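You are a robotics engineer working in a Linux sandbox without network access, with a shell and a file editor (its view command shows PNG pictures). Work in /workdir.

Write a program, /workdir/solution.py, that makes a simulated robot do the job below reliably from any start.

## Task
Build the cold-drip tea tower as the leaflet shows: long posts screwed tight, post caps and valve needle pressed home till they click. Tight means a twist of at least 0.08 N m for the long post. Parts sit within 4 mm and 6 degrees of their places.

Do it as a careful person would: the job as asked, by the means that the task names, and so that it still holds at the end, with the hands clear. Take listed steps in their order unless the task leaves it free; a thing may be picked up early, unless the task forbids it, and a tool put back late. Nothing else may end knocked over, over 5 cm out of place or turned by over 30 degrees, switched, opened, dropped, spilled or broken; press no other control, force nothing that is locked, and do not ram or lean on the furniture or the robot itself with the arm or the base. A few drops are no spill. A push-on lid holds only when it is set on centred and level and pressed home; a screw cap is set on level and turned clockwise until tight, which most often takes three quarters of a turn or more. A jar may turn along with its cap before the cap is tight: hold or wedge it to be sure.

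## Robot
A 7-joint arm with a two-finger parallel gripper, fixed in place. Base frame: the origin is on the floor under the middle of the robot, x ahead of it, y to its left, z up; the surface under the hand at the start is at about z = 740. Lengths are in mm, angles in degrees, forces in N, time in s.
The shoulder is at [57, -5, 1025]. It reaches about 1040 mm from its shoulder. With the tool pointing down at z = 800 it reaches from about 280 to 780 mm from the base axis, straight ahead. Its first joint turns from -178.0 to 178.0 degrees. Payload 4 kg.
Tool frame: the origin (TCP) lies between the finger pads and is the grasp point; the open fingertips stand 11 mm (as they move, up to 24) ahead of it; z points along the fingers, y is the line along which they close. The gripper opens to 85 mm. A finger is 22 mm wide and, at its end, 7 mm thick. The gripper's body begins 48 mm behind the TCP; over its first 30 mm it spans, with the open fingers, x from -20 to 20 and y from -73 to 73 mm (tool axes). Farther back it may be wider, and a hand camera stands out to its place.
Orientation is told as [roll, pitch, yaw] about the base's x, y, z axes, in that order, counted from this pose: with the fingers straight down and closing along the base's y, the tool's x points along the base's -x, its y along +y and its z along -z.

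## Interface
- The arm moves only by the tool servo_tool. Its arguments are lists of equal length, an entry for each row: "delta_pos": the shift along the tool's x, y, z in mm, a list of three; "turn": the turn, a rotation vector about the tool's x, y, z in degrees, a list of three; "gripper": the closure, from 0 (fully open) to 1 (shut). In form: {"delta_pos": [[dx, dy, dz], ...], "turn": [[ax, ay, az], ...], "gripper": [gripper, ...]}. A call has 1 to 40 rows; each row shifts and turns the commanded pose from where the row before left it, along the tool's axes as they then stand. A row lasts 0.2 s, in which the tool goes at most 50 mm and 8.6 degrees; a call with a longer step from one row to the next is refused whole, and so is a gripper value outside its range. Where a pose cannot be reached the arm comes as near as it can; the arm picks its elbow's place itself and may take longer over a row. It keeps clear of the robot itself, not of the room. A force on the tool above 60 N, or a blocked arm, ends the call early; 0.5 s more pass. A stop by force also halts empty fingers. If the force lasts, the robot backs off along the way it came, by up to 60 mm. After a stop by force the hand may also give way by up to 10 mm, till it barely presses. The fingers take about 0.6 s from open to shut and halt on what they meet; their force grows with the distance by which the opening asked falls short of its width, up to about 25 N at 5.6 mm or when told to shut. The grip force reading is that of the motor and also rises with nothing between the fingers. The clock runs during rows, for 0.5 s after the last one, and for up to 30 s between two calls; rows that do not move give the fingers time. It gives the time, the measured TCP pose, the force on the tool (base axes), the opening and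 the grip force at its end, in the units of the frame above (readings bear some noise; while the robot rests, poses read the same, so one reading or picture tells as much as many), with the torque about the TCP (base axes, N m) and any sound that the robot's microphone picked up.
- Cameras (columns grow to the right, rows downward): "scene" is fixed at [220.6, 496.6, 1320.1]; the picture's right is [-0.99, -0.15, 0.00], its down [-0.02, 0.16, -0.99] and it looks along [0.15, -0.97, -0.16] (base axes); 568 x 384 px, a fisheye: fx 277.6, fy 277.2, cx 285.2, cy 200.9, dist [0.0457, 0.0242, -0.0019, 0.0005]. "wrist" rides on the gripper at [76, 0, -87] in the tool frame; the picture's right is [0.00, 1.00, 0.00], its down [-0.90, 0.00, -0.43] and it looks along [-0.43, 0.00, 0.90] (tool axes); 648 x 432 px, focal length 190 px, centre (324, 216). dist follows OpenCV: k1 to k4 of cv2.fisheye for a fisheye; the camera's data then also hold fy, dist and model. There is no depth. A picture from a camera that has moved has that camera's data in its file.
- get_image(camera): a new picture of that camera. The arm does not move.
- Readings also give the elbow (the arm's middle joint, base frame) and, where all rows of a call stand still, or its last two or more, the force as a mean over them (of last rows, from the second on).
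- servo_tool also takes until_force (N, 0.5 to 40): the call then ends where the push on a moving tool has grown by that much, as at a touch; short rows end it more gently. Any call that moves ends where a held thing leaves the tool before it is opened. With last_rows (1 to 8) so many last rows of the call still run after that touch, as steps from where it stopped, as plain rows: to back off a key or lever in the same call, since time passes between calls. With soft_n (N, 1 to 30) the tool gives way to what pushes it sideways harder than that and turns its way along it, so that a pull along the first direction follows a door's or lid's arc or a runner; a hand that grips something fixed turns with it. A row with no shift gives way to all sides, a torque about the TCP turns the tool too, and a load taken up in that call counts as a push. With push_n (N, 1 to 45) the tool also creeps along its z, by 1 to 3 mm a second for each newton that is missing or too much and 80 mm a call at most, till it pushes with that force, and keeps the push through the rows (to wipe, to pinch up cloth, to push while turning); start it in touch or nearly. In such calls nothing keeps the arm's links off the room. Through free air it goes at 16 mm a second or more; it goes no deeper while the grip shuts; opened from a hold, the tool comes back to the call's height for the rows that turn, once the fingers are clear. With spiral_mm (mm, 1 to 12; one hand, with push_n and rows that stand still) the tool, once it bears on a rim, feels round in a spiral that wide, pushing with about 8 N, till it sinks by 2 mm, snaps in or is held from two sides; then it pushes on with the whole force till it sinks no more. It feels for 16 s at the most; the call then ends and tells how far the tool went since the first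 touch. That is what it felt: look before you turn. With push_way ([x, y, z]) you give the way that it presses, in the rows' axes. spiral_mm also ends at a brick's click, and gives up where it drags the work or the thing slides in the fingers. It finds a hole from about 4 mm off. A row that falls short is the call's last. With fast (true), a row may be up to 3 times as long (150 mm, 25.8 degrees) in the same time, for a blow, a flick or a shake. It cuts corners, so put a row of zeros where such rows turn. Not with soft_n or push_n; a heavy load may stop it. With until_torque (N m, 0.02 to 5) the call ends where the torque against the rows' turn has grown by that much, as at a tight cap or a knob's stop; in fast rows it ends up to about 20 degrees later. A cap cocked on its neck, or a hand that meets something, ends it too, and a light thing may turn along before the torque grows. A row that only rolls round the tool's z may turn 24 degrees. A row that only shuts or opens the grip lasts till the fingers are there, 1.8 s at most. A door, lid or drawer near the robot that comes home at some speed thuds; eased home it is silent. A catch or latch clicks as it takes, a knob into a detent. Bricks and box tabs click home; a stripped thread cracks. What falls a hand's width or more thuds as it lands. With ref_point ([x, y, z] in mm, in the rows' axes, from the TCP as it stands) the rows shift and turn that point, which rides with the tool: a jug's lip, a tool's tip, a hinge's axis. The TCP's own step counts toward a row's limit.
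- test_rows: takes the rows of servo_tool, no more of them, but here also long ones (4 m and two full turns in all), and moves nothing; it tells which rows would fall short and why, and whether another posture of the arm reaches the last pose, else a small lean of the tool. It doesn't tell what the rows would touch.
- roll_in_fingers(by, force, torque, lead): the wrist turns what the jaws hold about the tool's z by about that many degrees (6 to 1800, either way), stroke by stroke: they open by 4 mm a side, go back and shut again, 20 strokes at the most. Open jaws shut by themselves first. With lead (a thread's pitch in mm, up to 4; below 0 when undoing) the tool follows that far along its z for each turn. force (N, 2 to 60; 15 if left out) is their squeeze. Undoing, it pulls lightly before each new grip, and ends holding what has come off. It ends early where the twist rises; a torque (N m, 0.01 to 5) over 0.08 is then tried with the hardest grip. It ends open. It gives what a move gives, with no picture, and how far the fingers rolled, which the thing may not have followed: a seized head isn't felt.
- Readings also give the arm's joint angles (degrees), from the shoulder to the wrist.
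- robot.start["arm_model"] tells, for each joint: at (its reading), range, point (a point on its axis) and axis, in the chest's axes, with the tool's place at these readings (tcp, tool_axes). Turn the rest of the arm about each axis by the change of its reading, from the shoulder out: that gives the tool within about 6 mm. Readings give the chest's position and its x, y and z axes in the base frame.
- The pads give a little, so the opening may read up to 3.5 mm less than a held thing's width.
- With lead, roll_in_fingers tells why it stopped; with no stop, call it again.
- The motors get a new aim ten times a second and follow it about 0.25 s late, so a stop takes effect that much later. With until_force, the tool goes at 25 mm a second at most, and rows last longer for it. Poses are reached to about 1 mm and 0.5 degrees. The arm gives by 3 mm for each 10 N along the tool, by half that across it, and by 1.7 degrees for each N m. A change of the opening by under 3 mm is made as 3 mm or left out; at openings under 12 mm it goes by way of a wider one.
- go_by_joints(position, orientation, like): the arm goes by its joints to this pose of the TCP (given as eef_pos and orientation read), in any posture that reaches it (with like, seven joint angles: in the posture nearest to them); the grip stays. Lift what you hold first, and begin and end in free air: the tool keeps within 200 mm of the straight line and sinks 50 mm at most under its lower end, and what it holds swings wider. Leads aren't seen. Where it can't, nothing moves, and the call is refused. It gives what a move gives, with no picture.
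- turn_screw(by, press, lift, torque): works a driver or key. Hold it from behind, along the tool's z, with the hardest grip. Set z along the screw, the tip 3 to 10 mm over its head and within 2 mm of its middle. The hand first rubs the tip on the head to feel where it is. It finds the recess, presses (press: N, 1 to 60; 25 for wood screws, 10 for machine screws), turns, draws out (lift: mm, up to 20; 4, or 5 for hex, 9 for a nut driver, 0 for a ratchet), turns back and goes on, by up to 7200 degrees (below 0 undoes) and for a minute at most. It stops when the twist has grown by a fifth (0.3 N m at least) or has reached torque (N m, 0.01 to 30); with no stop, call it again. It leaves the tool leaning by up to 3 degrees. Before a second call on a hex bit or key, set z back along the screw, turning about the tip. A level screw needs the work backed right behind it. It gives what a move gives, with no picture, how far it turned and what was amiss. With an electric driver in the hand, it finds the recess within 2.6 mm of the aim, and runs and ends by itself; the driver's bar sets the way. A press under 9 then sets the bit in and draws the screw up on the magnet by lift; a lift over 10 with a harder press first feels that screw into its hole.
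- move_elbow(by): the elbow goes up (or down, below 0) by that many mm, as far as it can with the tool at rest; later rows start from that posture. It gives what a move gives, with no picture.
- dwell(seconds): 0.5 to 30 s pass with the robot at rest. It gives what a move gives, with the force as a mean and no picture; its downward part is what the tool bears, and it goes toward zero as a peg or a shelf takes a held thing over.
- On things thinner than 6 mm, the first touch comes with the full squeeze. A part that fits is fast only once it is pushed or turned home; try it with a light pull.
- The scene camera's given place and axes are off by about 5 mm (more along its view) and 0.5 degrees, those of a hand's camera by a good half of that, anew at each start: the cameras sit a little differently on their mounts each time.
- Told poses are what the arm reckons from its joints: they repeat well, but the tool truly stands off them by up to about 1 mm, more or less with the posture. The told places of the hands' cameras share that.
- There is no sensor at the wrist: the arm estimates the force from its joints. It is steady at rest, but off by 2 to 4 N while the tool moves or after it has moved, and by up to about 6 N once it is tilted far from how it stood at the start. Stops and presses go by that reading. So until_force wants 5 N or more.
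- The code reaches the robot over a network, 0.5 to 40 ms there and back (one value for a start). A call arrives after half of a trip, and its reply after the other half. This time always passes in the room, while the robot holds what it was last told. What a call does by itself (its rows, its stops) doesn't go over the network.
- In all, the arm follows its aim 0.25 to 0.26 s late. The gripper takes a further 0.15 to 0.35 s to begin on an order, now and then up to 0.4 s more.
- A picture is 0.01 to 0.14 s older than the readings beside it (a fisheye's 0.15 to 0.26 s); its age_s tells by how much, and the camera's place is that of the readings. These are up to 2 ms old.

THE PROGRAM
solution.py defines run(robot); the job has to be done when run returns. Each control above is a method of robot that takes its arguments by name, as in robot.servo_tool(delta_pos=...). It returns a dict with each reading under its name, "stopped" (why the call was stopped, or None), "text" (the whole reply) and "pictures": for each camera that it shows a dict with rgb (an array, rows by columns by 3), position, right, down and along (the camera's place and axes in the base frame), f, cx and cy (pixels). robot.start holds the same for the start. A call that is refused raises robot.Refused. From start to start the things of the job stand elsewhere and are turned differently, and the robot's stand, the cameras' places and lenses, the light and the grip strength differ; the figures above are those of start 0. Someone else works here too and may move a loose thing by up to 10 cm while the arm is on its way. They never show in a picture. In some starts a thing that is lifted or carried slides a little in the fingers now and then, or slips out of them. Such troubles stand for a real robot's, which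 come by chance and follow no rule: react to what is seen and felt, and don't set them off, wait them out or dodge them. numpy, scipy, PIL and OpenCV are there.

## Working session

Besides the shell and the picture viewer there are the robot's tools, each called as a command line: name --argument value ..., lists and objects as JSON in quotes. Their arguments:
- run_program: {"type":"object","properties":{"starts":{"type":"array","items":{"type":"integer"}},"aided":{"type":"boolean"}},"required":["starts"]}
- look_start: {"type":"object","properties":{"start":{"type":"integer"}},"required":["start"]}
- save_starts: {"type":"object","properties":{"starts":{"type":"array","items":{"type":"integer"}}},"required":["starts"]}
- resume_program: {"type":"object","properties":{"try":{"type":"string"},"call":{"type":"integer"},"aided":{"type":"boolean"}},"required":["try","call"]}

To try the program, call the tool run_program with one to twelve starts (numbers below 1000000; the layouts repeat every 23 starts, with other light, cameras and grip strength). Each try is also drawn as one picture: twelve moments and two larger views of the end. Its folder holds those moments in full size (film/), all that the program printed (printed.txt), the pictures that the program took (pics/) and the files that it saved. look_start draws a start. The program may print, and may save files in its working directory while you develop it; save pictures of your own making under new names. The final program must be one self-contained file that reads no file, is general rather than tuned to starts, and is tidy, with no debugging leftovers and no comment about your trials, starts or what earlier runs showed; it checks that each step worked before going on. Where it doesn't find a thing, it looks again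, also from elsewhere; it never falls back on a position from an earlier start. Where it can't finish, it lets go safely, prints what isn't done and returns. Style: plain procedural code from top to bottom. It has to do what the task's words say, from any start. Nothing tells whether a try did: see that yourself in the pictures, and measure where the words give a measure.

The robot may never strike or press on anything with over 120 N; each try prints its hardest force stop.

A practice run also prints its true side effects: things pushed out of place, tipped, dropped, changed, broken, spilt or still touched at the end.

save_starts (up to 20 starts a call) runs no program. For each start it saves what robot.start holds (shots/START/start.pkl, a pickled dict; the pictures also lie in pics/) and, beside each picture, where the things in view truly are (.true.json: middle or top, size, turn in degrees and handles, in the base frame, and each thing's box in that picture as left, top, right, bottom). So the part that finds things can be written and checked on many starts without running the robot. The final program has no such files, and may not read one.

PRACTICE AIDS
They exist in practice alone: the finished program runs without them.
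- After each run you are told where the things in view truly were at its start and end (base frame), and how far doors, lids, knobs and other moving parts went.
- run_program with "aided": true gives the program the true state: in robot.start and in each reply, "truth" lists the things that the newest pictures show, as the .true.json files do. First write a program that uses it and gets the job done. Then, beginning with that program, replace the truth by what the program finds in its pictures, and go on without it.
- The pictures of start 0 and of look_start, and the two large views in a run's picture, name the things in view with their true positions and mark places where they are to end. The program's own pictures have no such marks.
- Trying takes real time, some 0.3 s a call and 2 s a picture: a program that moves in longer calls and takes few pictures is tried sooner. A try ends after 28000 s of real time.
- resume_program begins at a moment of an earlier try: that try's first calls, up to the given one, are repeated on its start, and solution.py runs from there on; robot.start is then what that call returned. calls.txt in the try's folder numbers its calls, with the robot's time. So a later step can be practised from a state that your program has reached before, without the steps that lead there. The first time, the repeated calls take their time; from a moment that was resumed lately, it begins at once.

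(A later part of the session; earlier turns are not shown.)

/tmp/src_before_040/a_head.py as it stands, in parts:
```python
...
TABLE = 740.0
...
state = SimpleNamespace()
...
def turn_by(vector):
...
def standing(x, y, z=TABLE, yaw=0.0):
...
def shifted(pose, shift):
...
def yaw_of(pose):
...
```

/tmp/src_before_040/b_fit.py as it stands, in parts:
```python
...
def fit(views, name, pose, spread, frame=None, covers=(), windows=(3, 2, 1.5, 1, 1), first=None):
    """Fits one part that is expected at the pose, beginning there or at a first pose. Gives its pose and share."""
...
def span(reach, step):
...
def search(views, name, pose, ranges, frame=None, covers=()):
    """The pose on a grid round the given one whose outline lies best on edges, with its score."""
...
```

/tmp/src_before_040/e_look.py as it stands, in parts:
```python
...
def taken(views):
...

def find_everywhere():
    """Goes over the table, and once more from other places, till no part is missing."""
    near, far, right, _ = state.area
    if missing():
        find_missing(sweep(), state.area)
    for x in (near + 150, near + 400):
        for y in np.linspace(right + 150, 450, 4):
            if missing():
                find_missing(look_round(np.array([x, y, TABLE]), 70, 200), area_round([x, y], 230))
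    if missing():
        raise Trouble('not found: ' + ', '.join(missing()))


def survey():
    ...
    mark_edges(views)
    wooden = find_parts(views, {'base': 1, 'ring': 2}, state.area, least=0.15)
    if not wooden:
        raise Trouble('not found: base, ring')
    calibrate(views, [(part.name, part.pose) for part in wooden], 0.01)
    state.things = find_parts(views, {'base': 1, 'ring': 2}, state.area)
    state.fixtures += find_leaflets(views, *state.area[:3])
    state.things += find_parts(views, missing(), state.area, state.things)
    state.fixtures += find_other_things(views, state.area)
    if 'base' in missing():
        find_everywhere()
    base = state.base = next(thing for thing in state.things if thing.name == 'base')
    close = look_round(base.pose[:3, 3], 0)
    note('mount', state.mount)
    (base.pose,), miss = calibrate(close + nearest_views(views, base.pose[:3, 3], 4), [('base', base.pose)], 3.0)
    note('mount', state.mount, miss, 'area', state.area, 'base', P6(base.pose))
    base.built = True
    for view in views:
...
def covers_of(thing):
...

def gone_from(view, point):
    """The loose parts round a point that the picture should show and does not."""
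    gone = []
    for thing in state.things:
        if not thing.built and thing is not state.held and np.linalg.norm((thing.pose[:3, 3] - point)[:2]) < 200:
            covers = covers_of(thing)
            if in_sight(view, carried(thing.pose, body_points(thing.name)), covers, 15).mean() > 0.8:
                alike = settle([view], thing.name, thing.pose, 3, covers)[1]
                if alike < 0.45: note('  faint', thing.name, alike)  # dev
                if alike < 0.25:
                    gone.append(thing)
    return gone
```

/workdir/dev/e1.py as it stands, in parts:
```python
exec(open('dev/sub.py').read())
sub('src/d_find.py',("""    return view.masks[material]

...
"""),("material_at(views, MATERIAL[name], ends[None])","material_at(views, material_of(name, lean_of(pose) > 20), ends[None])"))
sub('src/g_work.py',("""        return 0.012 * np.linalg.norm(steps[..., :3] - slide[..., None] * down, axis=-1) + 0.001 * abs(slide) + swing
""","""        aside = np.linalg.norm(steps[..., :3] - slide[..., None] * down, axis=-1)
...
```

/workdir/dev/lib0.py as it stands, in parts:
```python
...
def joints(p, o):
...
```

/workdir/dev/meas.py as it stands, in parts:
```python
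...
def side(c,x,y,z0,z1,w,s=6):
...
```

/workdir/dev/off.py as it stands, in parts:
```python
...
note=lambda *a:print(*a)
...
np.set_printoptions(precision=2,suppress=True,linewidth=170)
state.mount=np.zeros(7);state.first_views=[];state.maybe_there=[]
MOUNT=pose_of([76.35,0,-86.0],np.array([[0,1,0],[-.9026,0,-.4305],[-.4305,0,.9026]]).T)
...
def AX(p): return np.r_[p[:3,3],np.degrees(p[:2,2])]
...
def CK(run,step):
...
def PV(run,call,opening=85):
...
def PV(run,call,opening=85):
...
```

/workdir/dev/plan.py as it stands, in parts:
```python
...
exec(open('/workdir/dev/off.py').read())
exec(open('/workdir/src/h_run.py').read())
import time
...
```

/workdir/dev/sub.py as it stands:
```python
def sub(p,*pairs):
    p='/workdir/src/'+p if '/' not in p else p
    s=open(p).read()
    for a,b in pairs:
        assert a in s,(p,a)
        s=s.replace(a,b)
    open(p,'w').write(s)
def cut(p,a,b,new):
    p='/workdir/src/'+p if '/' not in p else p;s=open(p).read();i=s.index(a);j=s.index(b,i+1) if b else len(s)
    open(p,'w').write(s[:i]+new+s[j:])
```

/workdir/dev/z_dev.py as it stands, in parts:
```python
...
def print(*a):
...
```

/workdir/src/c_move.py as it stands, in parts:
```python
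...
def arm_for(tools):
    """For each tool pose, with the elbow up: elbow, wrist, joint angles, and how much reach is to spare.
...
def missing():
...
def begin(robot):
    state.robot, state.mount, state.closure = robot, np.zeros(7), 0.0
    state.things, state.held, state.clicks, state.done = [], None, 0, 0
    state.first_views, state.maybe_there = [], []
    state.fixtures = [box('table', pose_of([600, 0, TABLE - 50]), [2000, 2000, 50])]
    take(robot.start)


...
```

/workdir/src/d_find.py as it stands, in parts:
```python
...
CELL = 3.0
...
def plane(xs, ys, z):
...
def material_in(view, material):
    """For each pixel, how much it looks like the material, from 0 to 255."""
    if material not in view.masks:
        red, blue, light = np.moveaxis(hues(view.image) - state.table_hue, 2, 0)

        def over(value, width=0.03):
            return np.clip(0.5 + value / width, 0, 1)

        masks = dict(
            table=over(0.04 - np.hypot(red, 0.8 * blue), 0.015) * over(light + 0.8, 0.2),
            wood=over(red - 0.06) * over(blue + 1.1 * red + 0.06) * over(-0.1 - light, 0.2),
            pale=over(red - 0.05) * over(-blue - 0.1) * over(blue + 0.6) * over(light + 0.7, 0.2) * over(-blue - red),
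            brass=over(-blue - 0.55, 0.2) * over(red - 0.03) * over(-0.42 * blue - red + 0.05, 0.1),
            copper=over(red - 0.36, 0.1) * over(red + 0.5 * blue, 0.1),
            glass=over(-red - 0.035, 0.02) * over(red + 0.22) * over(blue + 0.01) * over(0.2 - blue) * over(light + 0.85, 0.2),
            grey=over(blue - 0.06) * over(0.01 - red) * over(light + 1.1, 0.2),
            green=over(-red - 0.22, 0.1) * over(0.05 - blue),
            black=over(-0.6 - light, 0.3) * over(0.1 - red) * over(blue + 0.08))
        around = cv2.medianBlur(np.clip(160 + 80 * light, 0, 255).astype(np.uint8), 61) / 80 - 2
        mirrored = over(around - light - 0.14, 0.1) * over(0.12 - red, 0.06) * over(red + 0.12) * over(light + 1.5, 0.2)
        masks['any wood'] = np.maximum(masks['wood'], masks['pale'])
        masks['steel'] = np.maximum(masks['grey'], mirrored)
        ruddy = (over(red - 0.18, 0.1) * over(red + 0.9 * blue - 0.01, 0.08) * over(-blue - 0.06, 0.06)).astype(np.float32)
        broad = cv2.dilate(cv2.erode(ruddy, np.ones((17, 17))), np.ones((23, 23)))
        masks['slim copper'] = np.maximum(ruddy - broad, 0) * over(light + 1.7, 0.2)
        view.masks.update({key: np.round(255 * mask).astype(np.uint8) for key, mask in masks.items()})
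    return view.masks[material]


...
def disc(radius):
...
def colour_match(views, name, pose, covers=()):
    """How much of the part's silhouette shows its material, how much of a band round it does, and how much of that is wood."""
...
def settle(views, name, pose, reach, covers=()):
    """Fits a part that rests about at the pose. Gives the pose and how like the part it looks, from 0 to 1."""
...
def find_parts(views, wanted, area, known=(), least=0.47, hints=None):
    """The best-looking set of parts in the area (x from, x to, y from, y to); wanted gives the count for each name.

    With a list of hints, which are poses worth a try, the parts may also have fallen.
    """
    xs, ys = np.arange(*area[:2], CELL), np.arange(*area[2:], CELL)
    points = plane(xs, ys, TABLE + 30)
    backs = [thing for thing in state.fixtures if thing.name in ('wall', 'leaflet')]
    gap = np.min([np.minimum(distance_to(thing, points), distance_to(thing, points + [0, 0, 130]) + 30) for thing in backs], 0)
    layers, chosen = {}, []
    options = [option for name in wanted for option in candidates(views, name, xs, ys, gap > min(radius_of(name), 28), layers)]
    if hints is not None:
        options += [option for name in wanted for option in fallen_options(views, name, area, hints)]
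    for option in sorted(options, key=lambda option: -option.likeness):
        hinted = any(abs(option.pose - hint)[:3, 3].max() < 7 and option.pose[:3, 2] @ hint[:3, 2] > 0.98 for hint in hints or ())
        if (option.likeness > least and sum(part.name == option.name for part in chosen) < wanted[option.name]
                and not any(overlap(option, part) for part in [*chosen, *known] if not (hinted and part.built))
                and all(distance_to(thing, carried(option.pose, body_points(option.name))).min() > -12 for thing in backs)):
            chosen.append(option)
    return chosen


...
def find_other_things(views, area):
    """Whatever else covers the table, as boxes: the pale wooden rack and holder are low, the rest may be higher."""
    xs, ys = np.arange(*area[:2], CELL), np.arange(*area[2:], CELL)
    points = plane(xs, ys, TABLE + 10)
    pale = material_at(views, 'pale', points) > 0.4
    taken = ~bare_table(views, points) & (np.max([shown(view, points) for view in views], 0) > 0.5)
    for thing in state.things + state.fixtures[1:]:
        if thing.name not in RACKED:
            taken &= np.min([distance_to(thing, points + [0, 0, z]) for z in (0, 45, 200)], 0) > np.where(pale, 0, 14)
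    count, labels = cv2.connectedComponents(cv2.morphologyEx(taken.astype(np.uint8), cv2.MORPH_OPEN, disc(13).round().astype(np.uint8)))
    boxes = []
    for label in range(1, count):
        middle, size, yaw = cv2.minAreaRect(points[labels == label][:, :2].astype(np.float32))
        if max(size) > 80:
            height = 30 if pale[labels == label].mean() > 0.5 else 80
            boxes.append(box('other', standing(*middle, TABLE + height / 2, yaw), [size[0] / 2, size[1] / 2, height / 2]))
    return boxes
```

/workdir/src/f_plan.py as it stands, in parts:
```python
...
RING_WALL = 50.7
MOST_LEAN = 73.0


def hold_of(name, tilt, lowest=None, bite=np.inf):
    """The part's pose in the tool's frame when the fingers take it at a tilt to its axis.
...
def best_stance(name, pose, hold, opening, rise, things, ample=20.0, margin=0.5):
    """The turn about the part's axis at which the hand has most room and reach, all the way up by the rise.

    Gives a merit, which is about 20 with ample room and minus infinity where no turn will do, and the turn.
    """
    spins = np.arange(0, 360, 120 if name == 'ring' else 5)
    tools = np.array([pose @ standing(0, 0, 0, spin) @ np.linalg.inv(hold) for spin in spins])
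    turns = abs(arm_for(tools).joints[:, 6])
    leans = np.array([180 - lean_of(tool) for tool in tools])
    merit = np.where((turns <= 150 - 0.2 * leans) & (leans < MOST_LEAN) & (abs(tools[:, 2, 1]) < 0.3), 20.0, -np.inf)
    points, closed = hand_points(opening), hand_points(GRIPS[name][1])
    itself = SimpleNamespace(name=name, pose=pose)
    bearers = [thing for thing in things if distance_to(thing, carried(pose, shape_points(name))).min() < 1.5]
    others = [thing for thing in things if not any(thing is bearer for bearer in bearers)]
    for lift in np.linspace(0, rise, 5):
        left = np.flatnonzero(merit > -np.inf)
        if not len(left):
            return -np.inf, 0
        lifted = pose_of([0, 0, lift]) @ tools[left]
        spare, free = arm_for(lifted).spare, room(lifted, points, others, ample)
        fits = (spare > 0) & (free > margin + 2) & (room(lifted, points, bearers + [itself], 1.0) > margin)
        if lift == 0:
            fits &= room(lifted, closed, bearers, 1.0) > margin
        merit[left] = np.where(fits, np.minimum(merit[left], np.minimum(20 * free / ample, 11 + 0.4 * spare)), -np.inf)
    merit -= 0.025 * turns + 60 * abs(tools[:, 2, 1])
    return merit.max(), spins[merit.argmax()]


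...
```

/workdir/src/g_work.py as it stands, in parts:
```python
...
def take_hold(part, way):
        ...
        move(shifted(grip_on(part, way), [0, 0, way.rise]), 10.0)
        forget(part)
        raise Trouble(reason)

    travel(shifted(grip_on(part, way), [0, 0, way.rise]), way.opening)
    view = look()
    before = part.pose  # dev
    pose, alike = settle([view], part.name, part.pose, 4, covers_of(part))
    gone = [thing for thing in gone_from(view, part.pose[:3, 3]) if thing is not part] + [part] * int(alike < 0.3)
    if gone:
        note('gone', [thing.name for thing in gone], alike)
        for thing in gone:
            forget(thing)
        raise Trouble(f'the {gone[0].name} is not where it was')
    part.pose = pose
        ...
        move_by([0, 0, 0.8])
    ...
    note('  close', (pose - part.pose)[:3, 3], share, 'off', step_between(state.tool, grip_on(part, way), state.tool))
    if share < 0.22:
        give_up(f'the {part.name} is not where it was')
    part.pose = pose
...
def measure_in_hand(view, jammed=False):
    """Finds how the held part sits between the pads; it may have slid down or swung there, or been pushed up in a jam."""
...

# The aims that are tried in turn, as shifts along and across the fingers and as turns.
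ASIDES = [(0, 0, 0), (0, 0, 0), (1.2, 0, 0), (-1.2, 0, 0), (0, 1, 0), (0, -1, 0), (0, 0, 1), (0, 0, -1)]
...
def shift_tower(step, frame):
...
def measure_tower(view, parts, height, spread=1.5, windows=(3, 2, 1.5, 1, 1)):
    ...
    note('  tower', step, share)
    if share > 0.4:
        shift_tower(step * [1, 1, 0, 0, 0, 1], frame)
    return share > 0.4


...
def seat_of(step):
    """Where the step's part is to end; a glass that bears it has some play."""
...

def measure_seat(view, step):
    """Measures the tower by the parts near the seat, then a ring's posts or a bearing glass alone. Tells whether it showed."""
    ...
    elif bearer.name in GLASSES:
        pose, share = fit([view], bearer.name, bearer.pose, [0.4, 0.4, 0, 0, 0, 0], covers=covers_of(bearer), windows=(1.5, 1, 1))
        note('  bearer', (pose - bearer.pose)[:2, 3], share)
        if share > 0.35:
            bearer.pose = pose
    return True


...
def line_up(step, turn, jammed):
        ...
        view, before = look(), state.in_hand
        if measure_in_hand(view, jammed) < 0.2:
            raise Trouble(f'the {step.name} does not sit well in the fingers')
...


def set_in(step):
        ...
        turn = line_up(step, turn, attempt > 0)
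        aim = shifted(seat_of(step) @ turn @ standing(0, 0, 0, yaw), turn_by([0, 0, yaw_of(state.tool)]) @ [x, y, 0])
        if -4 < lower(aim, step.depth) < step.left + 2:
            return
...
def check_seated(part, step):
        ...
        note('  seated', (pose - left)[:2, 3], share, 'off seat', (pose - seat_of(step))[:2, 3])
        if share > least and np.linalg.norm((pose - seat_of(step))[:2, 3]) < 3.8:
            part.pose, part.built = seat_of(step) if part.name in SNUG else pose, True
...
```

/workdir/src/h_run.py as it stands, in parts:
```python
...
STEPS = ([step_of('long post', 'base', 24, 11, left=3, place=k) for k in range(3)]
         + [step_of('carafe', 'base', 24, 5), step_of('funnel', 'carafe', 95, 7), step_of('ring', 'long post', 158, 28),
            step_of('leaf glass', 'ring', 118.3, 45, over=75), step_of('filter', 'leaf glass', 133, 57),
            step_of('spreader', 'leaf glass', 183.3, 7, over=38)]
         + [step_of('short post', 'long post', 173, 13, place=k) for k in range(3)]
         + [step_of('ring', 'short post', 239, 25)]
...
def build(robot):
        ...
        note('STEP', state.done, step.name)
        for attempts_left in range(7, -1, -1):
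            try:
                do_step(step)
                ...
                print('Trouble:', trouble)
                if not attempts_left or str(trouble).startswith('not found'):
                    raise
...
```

View /workdir/v/a.png

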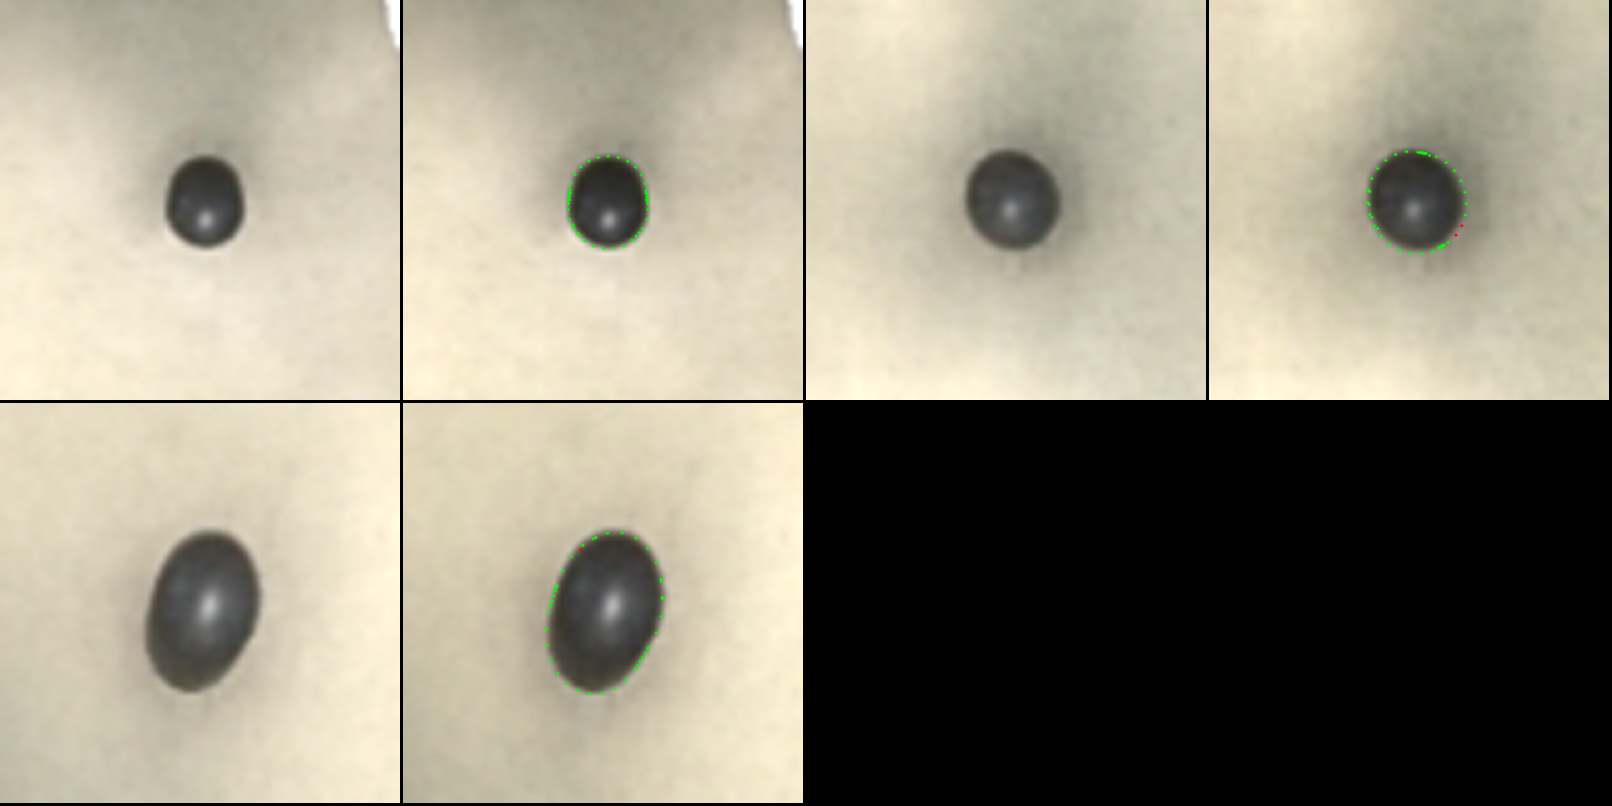

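```bash
cd /workdir; python - <<'E'
exec(open('dev/sub.py').read())
sub('src/d_find.py',
("""        masks = dict(
""","""        darker = cv2.medianBlur(np.clip(160 + 80 * light, 0, 255).astype(np.uint8), 61) / 80 - 2 - light
        masks = dict(
"""),
("black=over(-0.6 - light, 0.3) * over(0.1 - red) * over(blue + 0.08))","black=over(-0.6 - light, 0.3) * over(darker - 0.35, 0.2) * over(0.1 - red) * over(blue + 0.08))"),
("""        around = cv2.medianBlur(np.clip(160 + 80 * light, 0, 255).astype(np.uint8), 61) / 80 - 2
        mirrored = over(around - light - 0.14, 0.1)""","""        mirrored = over(darker - 0.14, 0.1)"""),
("""    xs, ys = np.arange(*area[:2], CELL), np.arange(*area[2:], CELL)
    points = plane(xs, ys, TABLE + 10)
""","""    xs, ys = np.arange(area[0] + 20, area[1], CELL), np.arange(*area[2:], CELL)
    points = plane(xs, ys, TABLE + 10)
"""),
("""    count, labels = cv2.connectedComponents(cv2.morphologyEx(taken.astype(np.uint8), cv2.MORPH_OPEN, disc(13).round().astype(np.uint8)))
""","""    taken = cv2.morphologyEx(taken.astype(np.uint8), cv2.MORPH_OPEN, disc(13).round().astype(np.uint8), borderValue=0)
    count, labels = cv2.connectedComponents(taken)
"""))
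sub('src/g_work.py',
("""        pose, share = fit([view], bearer.name, bearer.pose, [0.4, 0.4, 0, 0, 0, 0], covers=covers_of(bearer), windows=(1.5, 1, 1))
        note('  bearer', (pose - bearer.pose)[:2, 3], share)
        if share > 0.35:
            bearer.pose = pose
    return True
""","""        measure_glass(view, bearer)
    return True
"""),
('''def measure_seat(view, step):''','''def measure_glass(view, glass):
    """Finds where a built glass stands within its play; it keeps near its known place unless another fits clearly better."""
    covers, on_axis = covers_of(glass), standing(*state.base.pose[:2, 3], glass.pose[2, 3])
    other, _ = search([view], glass.name, on_axis, {0: span(2.5, 0.5), 1: span(2.5, 0.5)}, covers=covers)
    near, far = (fit([view], glass.name, start, [0.4, 0.4, 0, 0, 0, 0], covers=covers, windows=(1.5, 1, 1)) for start in (glass.pose, other))
    pose, share = far if far[1] > near[1] + 0.05 else near
    note('  bearer', (near[0] - glass.pose)[:2, 3], near[1], (far[0] - glass.pose)[:2, 3], far[1], 'FAR' * (pose is far[0]))
    if share > 0.35:
        glass.pose = pose


def measure_seat(view, step):'''))
E
cat > dev/q.py <<'E'
exec(open('/workdir/dev/off.py').read())
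CK('048_start96',7)
g=[t for t in state.things if t.name=='leaf glass'][0]
for c in (246,253,281):
    v=PV('048_start96',c,8); state.tool=v.tool
    measure_seat(v,STEPS[7]); print(AX(g.pose),AX(state.base.pose))
CK('048_start104',13)
caps=[t for t in state.things if t.name=='cap']
v=PV('048_start104',433,37)
for g in caps: print(settle([v],'cap',g.pose,3,covers_of(g))[1],colour_match([v],'cap',g.pose,covers_of(g)))
E
python dev/q.py; cat dev/s1.py | head -20; sed -n 60,68p dev/off.py
```

```text
  tower [-0.24 -1.04  0.53  0.02 -0.09 -0.22] 0.5999518469697448
  bearer [ 0.27 -0.15] 0.42366281511661746 [0.27 2.6 ] 0.6356297234024139 FAR
[488.11  12.13 858.3   -0.     0.  ] [488.22  10.6  740.     0.     0.  ]
  tower [ 0.34  0.43  0.72  0.06 -0.07 -0.11] 0.6735257476253406
  bearer [-0.02  0.04] 0.5856670913108311 [-0.2  -0.04] 0.570001365432298 
[488.44  12.61 858.3   -0.     0.  ] [488.56  11.04 740.     0.     0.  ]
  tower [-0.   -0.23  0.48  0.07 -0.08  0.04] 0.6655168241719706
  bearer [ 0.01 -0.01] 0.5675696398341671 [-0.15 -0.11] 0.5721058875178948 
[488.44  12.36 858.3   -0.     0.  ] [488.56  10.81 740.     0.     0.  ]
0.998552036199095 [0.95 0.   0.  ]
0.9160497369679579 [0.96 0.1  0.  ]
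1.0 [0.97 0.   0.  ]
exec(open('/workdir/dev/off.py').read())
ims=[]
xs=np.arange(1200,150,-4.);ys=np.arange(900,-850,-4.)
G=np.stack([*np.meshgrid(xs,ys,indexing='ij'),np.full((len(xs),len(ys)),TABLE)],-1)
for run in SURVEYS:
    st=[]
    for p in pics(run):
        v=V(p);ok=in_sight(v,G.reshape(-1,3)).reshape(G.shape[:2])
        c=sample(v.image,project(v,G));c[~ok]=np.nan;st.append(c)
    st=np.array(st);m=np.nan_to_num(np.nanmedian(st,0))
    cen=st[:,100:200,150:300].reshape(len(st),-1,3)
    print(run,np.nanmedian(cen,1)[:,1].round(0),np.nanmedian(cen.reshape(-1,3),0))
    ims.append(np.clip(m[...,::-1]*1.3,0,255).astype(np.uint8))
sheet(ims,'v/a.png',3)
def truth_of(run):
    t=pickle.load(open(f'/workdir/runs/{run}/truth.pkl','rb'))+json.load(open(f'/workdir/shots/{int(run.split("start")[1])%23}/pics/000_wrist.true.json'))['things']+json.load(open(f'/workdir/shots/{int(run.split("start")[1])%23}/pics/000_scene.true.json'))['things']
    out=[]
    for x in t:
        n=NAMES.get(x['name'])
        if n and not any(o.name==n and np.linalg.norm(o.c-x['centre'])<5 for o in out):
            out.append(SimpleNamespace(name=n,c=np.array(x['centre']),tilt=x['tilt'],yaw=x['yaw'],pose=standing(*x['centre'][:2],x['foot_top_z'][0],x['yaw'])))
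    return out
SURVEYS=[os.path.basename(r) for r in sorted(glob.glob('/workdir/runs/014_*')) if os.path.exists(r+'/truth.pkl')]
```

```bash
cd /workdir; python - <<'E'
exec(open('dev/sub.py').read())
sub('src/c_move.py',("    state.things, state.held, state.clicks, state.done = [], None, 0, 0\n","    state.things, state.held, state.clicks, state.done, state.setbacks = [], None, 0, 0, 0\n"))
sub('src/f_plan.py',
("MOST_LEAN = 73.0\n","MOST_LEAN = 73.0\n# The wrist's preferred turn changes with each setback in a step, so that a new attempt comes from another side.\nLIKED_TURNS = (0, 0, 70, -70, 35, -35, 105, -105)\n"),
("""    turns = abs(arm_for(tools).joints[:, 6])
""","""    turns = arm_for(tools).joints[:, 6]
"""),
("np.where((turns <= 150 - 0.2 * leans)","np.where((abs(turns) <= 150 - 0.2 * leans)"),
("merit -= 0.025 * turns + ","merit -= 0.025 * abs(turns - LIKED_TURNS[state.setbacks]) + "))
sub('src/e_look.py',
("""    state.fixtures += find_other_things(views, state.area)
    if 'base' in missing():""","""    if 'base' in missing():"""),
("""        find_everywhere()
    state.first_views""","""        find_everywhere()
    state.fixtures += find_other_things(views, state.area)
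    state.first_views"""),
('''def gone_from(view, point):''','''def shows(score, least):
    """Tells whether a look's score is good enough. A shadow or glare may keep it low, so less will do after setbacks."""
    return score > least * np.interp(state.setbacks, [1, 4], [1, 0.5])


def gone_from(view, point):'''),
("                if alike < 0.25:\n","                if not shows(alike, 0.25):\n"))
sub('src/g_work.py',
("[part] * int(alike < 0.3)","[part] * (not shows(alike, 0.3))"),
("    if share < 0.22:\n","    if not shows(share, 0.22):\n"),
("        if measure_in_hand(view, jammed) < 0.2:","        if not shows(measure_in_hand(view, jammed), 0.2):"),
("""    if share > 0.4:
        shift_tower(step * [1, 1, 0, 0, 0, 1], frame)
    return share > 0.4
""","""    if shows(share, 0.4):
        shift_tower(step * [1, 1, 0, 0, 0, 1], frame)
    return shows(share, 0.4)
"""),
("        if share > least and np.linalg","        if shows(share, least) and np.linalg"),
("""        aim = shifted(seat_of(step) @ turn @ standing(0, 0, 0, yaw), turn_by([0, 0, yaw_of(state.tool)]) @ [x, y, 0])
""","""        aside = turn_by([0, 0, yaw_of(state.tool) + 45 * state.setbacks]) @ [x, y, 0] * (1 + state.setbacks % 3 / 2)
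        aim = shifted(seat_of(step) @ turn @ standing(0, 0, 0, yaw), aside)
"""),
("# The aims that are tried in turn, as shifts along and across the fingers and as turns.","# The aims that are tried in turn, as shifts along and across the fingers and as turns; they spread after setbacks."))
sub('src/h_run.py',
("""        for attempts_left in range(7, -1, -1):
""","""        for state.setbacks in range(len(LIKED_TURNS)):
"""),
("if not attempts_left or str(trouble)","if state.setbacks == len(LIKED_TURNS) - 1 or str(trouble)"))
sub('dev/off.py',("state.maybe_there=[]","state.maybe_there=[];state.setbacks=0"))
E
python dev/build.py dev; python dev/L.py 048_start104 'Trouble|found|ASIDE|SLID|faint' | cut -c1-200 | head -30
```

```text
== 048_start104
   1 long post | [73] STOP stopped in row 5: the held thing left the tool; the commanded pose is now the measured one
   1 long post | [73] PRINT Trouble: the long post slipped out of the fingers
   1 long post | [90] guess long post [449. 369. 827.] 0 0.75
   1 long post | [90] found again [('long post', array([449., 369., 827.]), 0, 32, 0.8)]
   3 carafe | [150] held [ 0. 0.09 -0.62 -0.15 0.32 0. ] 0.28 free [ 1.17 -0.1 10.7 -0.14 0.68 0. ] 0.53 SLID
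   8 spreader | [277] STOP stopped in row 6: the held thing left the tool; the commanded pose is now the measured one
   8 spreader | [277] PRINT Trouble: the spreader slipped out of the fingers
   8 spreader | [299] guess spreader [ 814. -472. 749.] 0 0.96
   8 spreader | [299] found again [('spreader', array([ 814., -472., 748.]), 0, 65, 0.95)]
   13 cap | [433] faint cap 0.23
   13 cap | [433] gone ['cap'] 0.91
   13 cap | [433] PRINT Trouble: the cap is not where it was
   13 cap | [450] guess cap [ 513. -430. 750.] 0 0.88
   13 cap | [450] found again [('cap', array([ 513., -430., 750.]), 0, 72, 0.76)]
   13 cap | [453] faint cap 0.38
   13 cap | [453] faint cap 0.22
   13 cap | [453] gone ['cap'] 0.74
   13 cap | [453] PRINT Trouble: the cap is not where it was
   13 cap | [470] guess cap [ 513. -430. 750.] 0 0.92
   13 cap | [470] found again [('cap', array([ 513., -430., 750.]), 0, 47, 0.77)]
   13 cap | [473] faint cap 0.45
   13 cap | [473] faint cap 0.22
   13 cap | [473] gone ['cap'] 0.77
   13 cap | [473] PRINT Trouble: the cap is not where it was
   13 cap | [490] guess cap [ 513. -430. 750.] 0 0.94
   13 cap | [490] found again [('cap', array([ 513., -431., 750.]), 0, -118, 0.65)]
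   13 cap | [493] faint cap 0.23
   13 cap | [493] gone ['cap'] 0.84
   13 cap | [493] PRINT Trouble: the cap is not where it was
```

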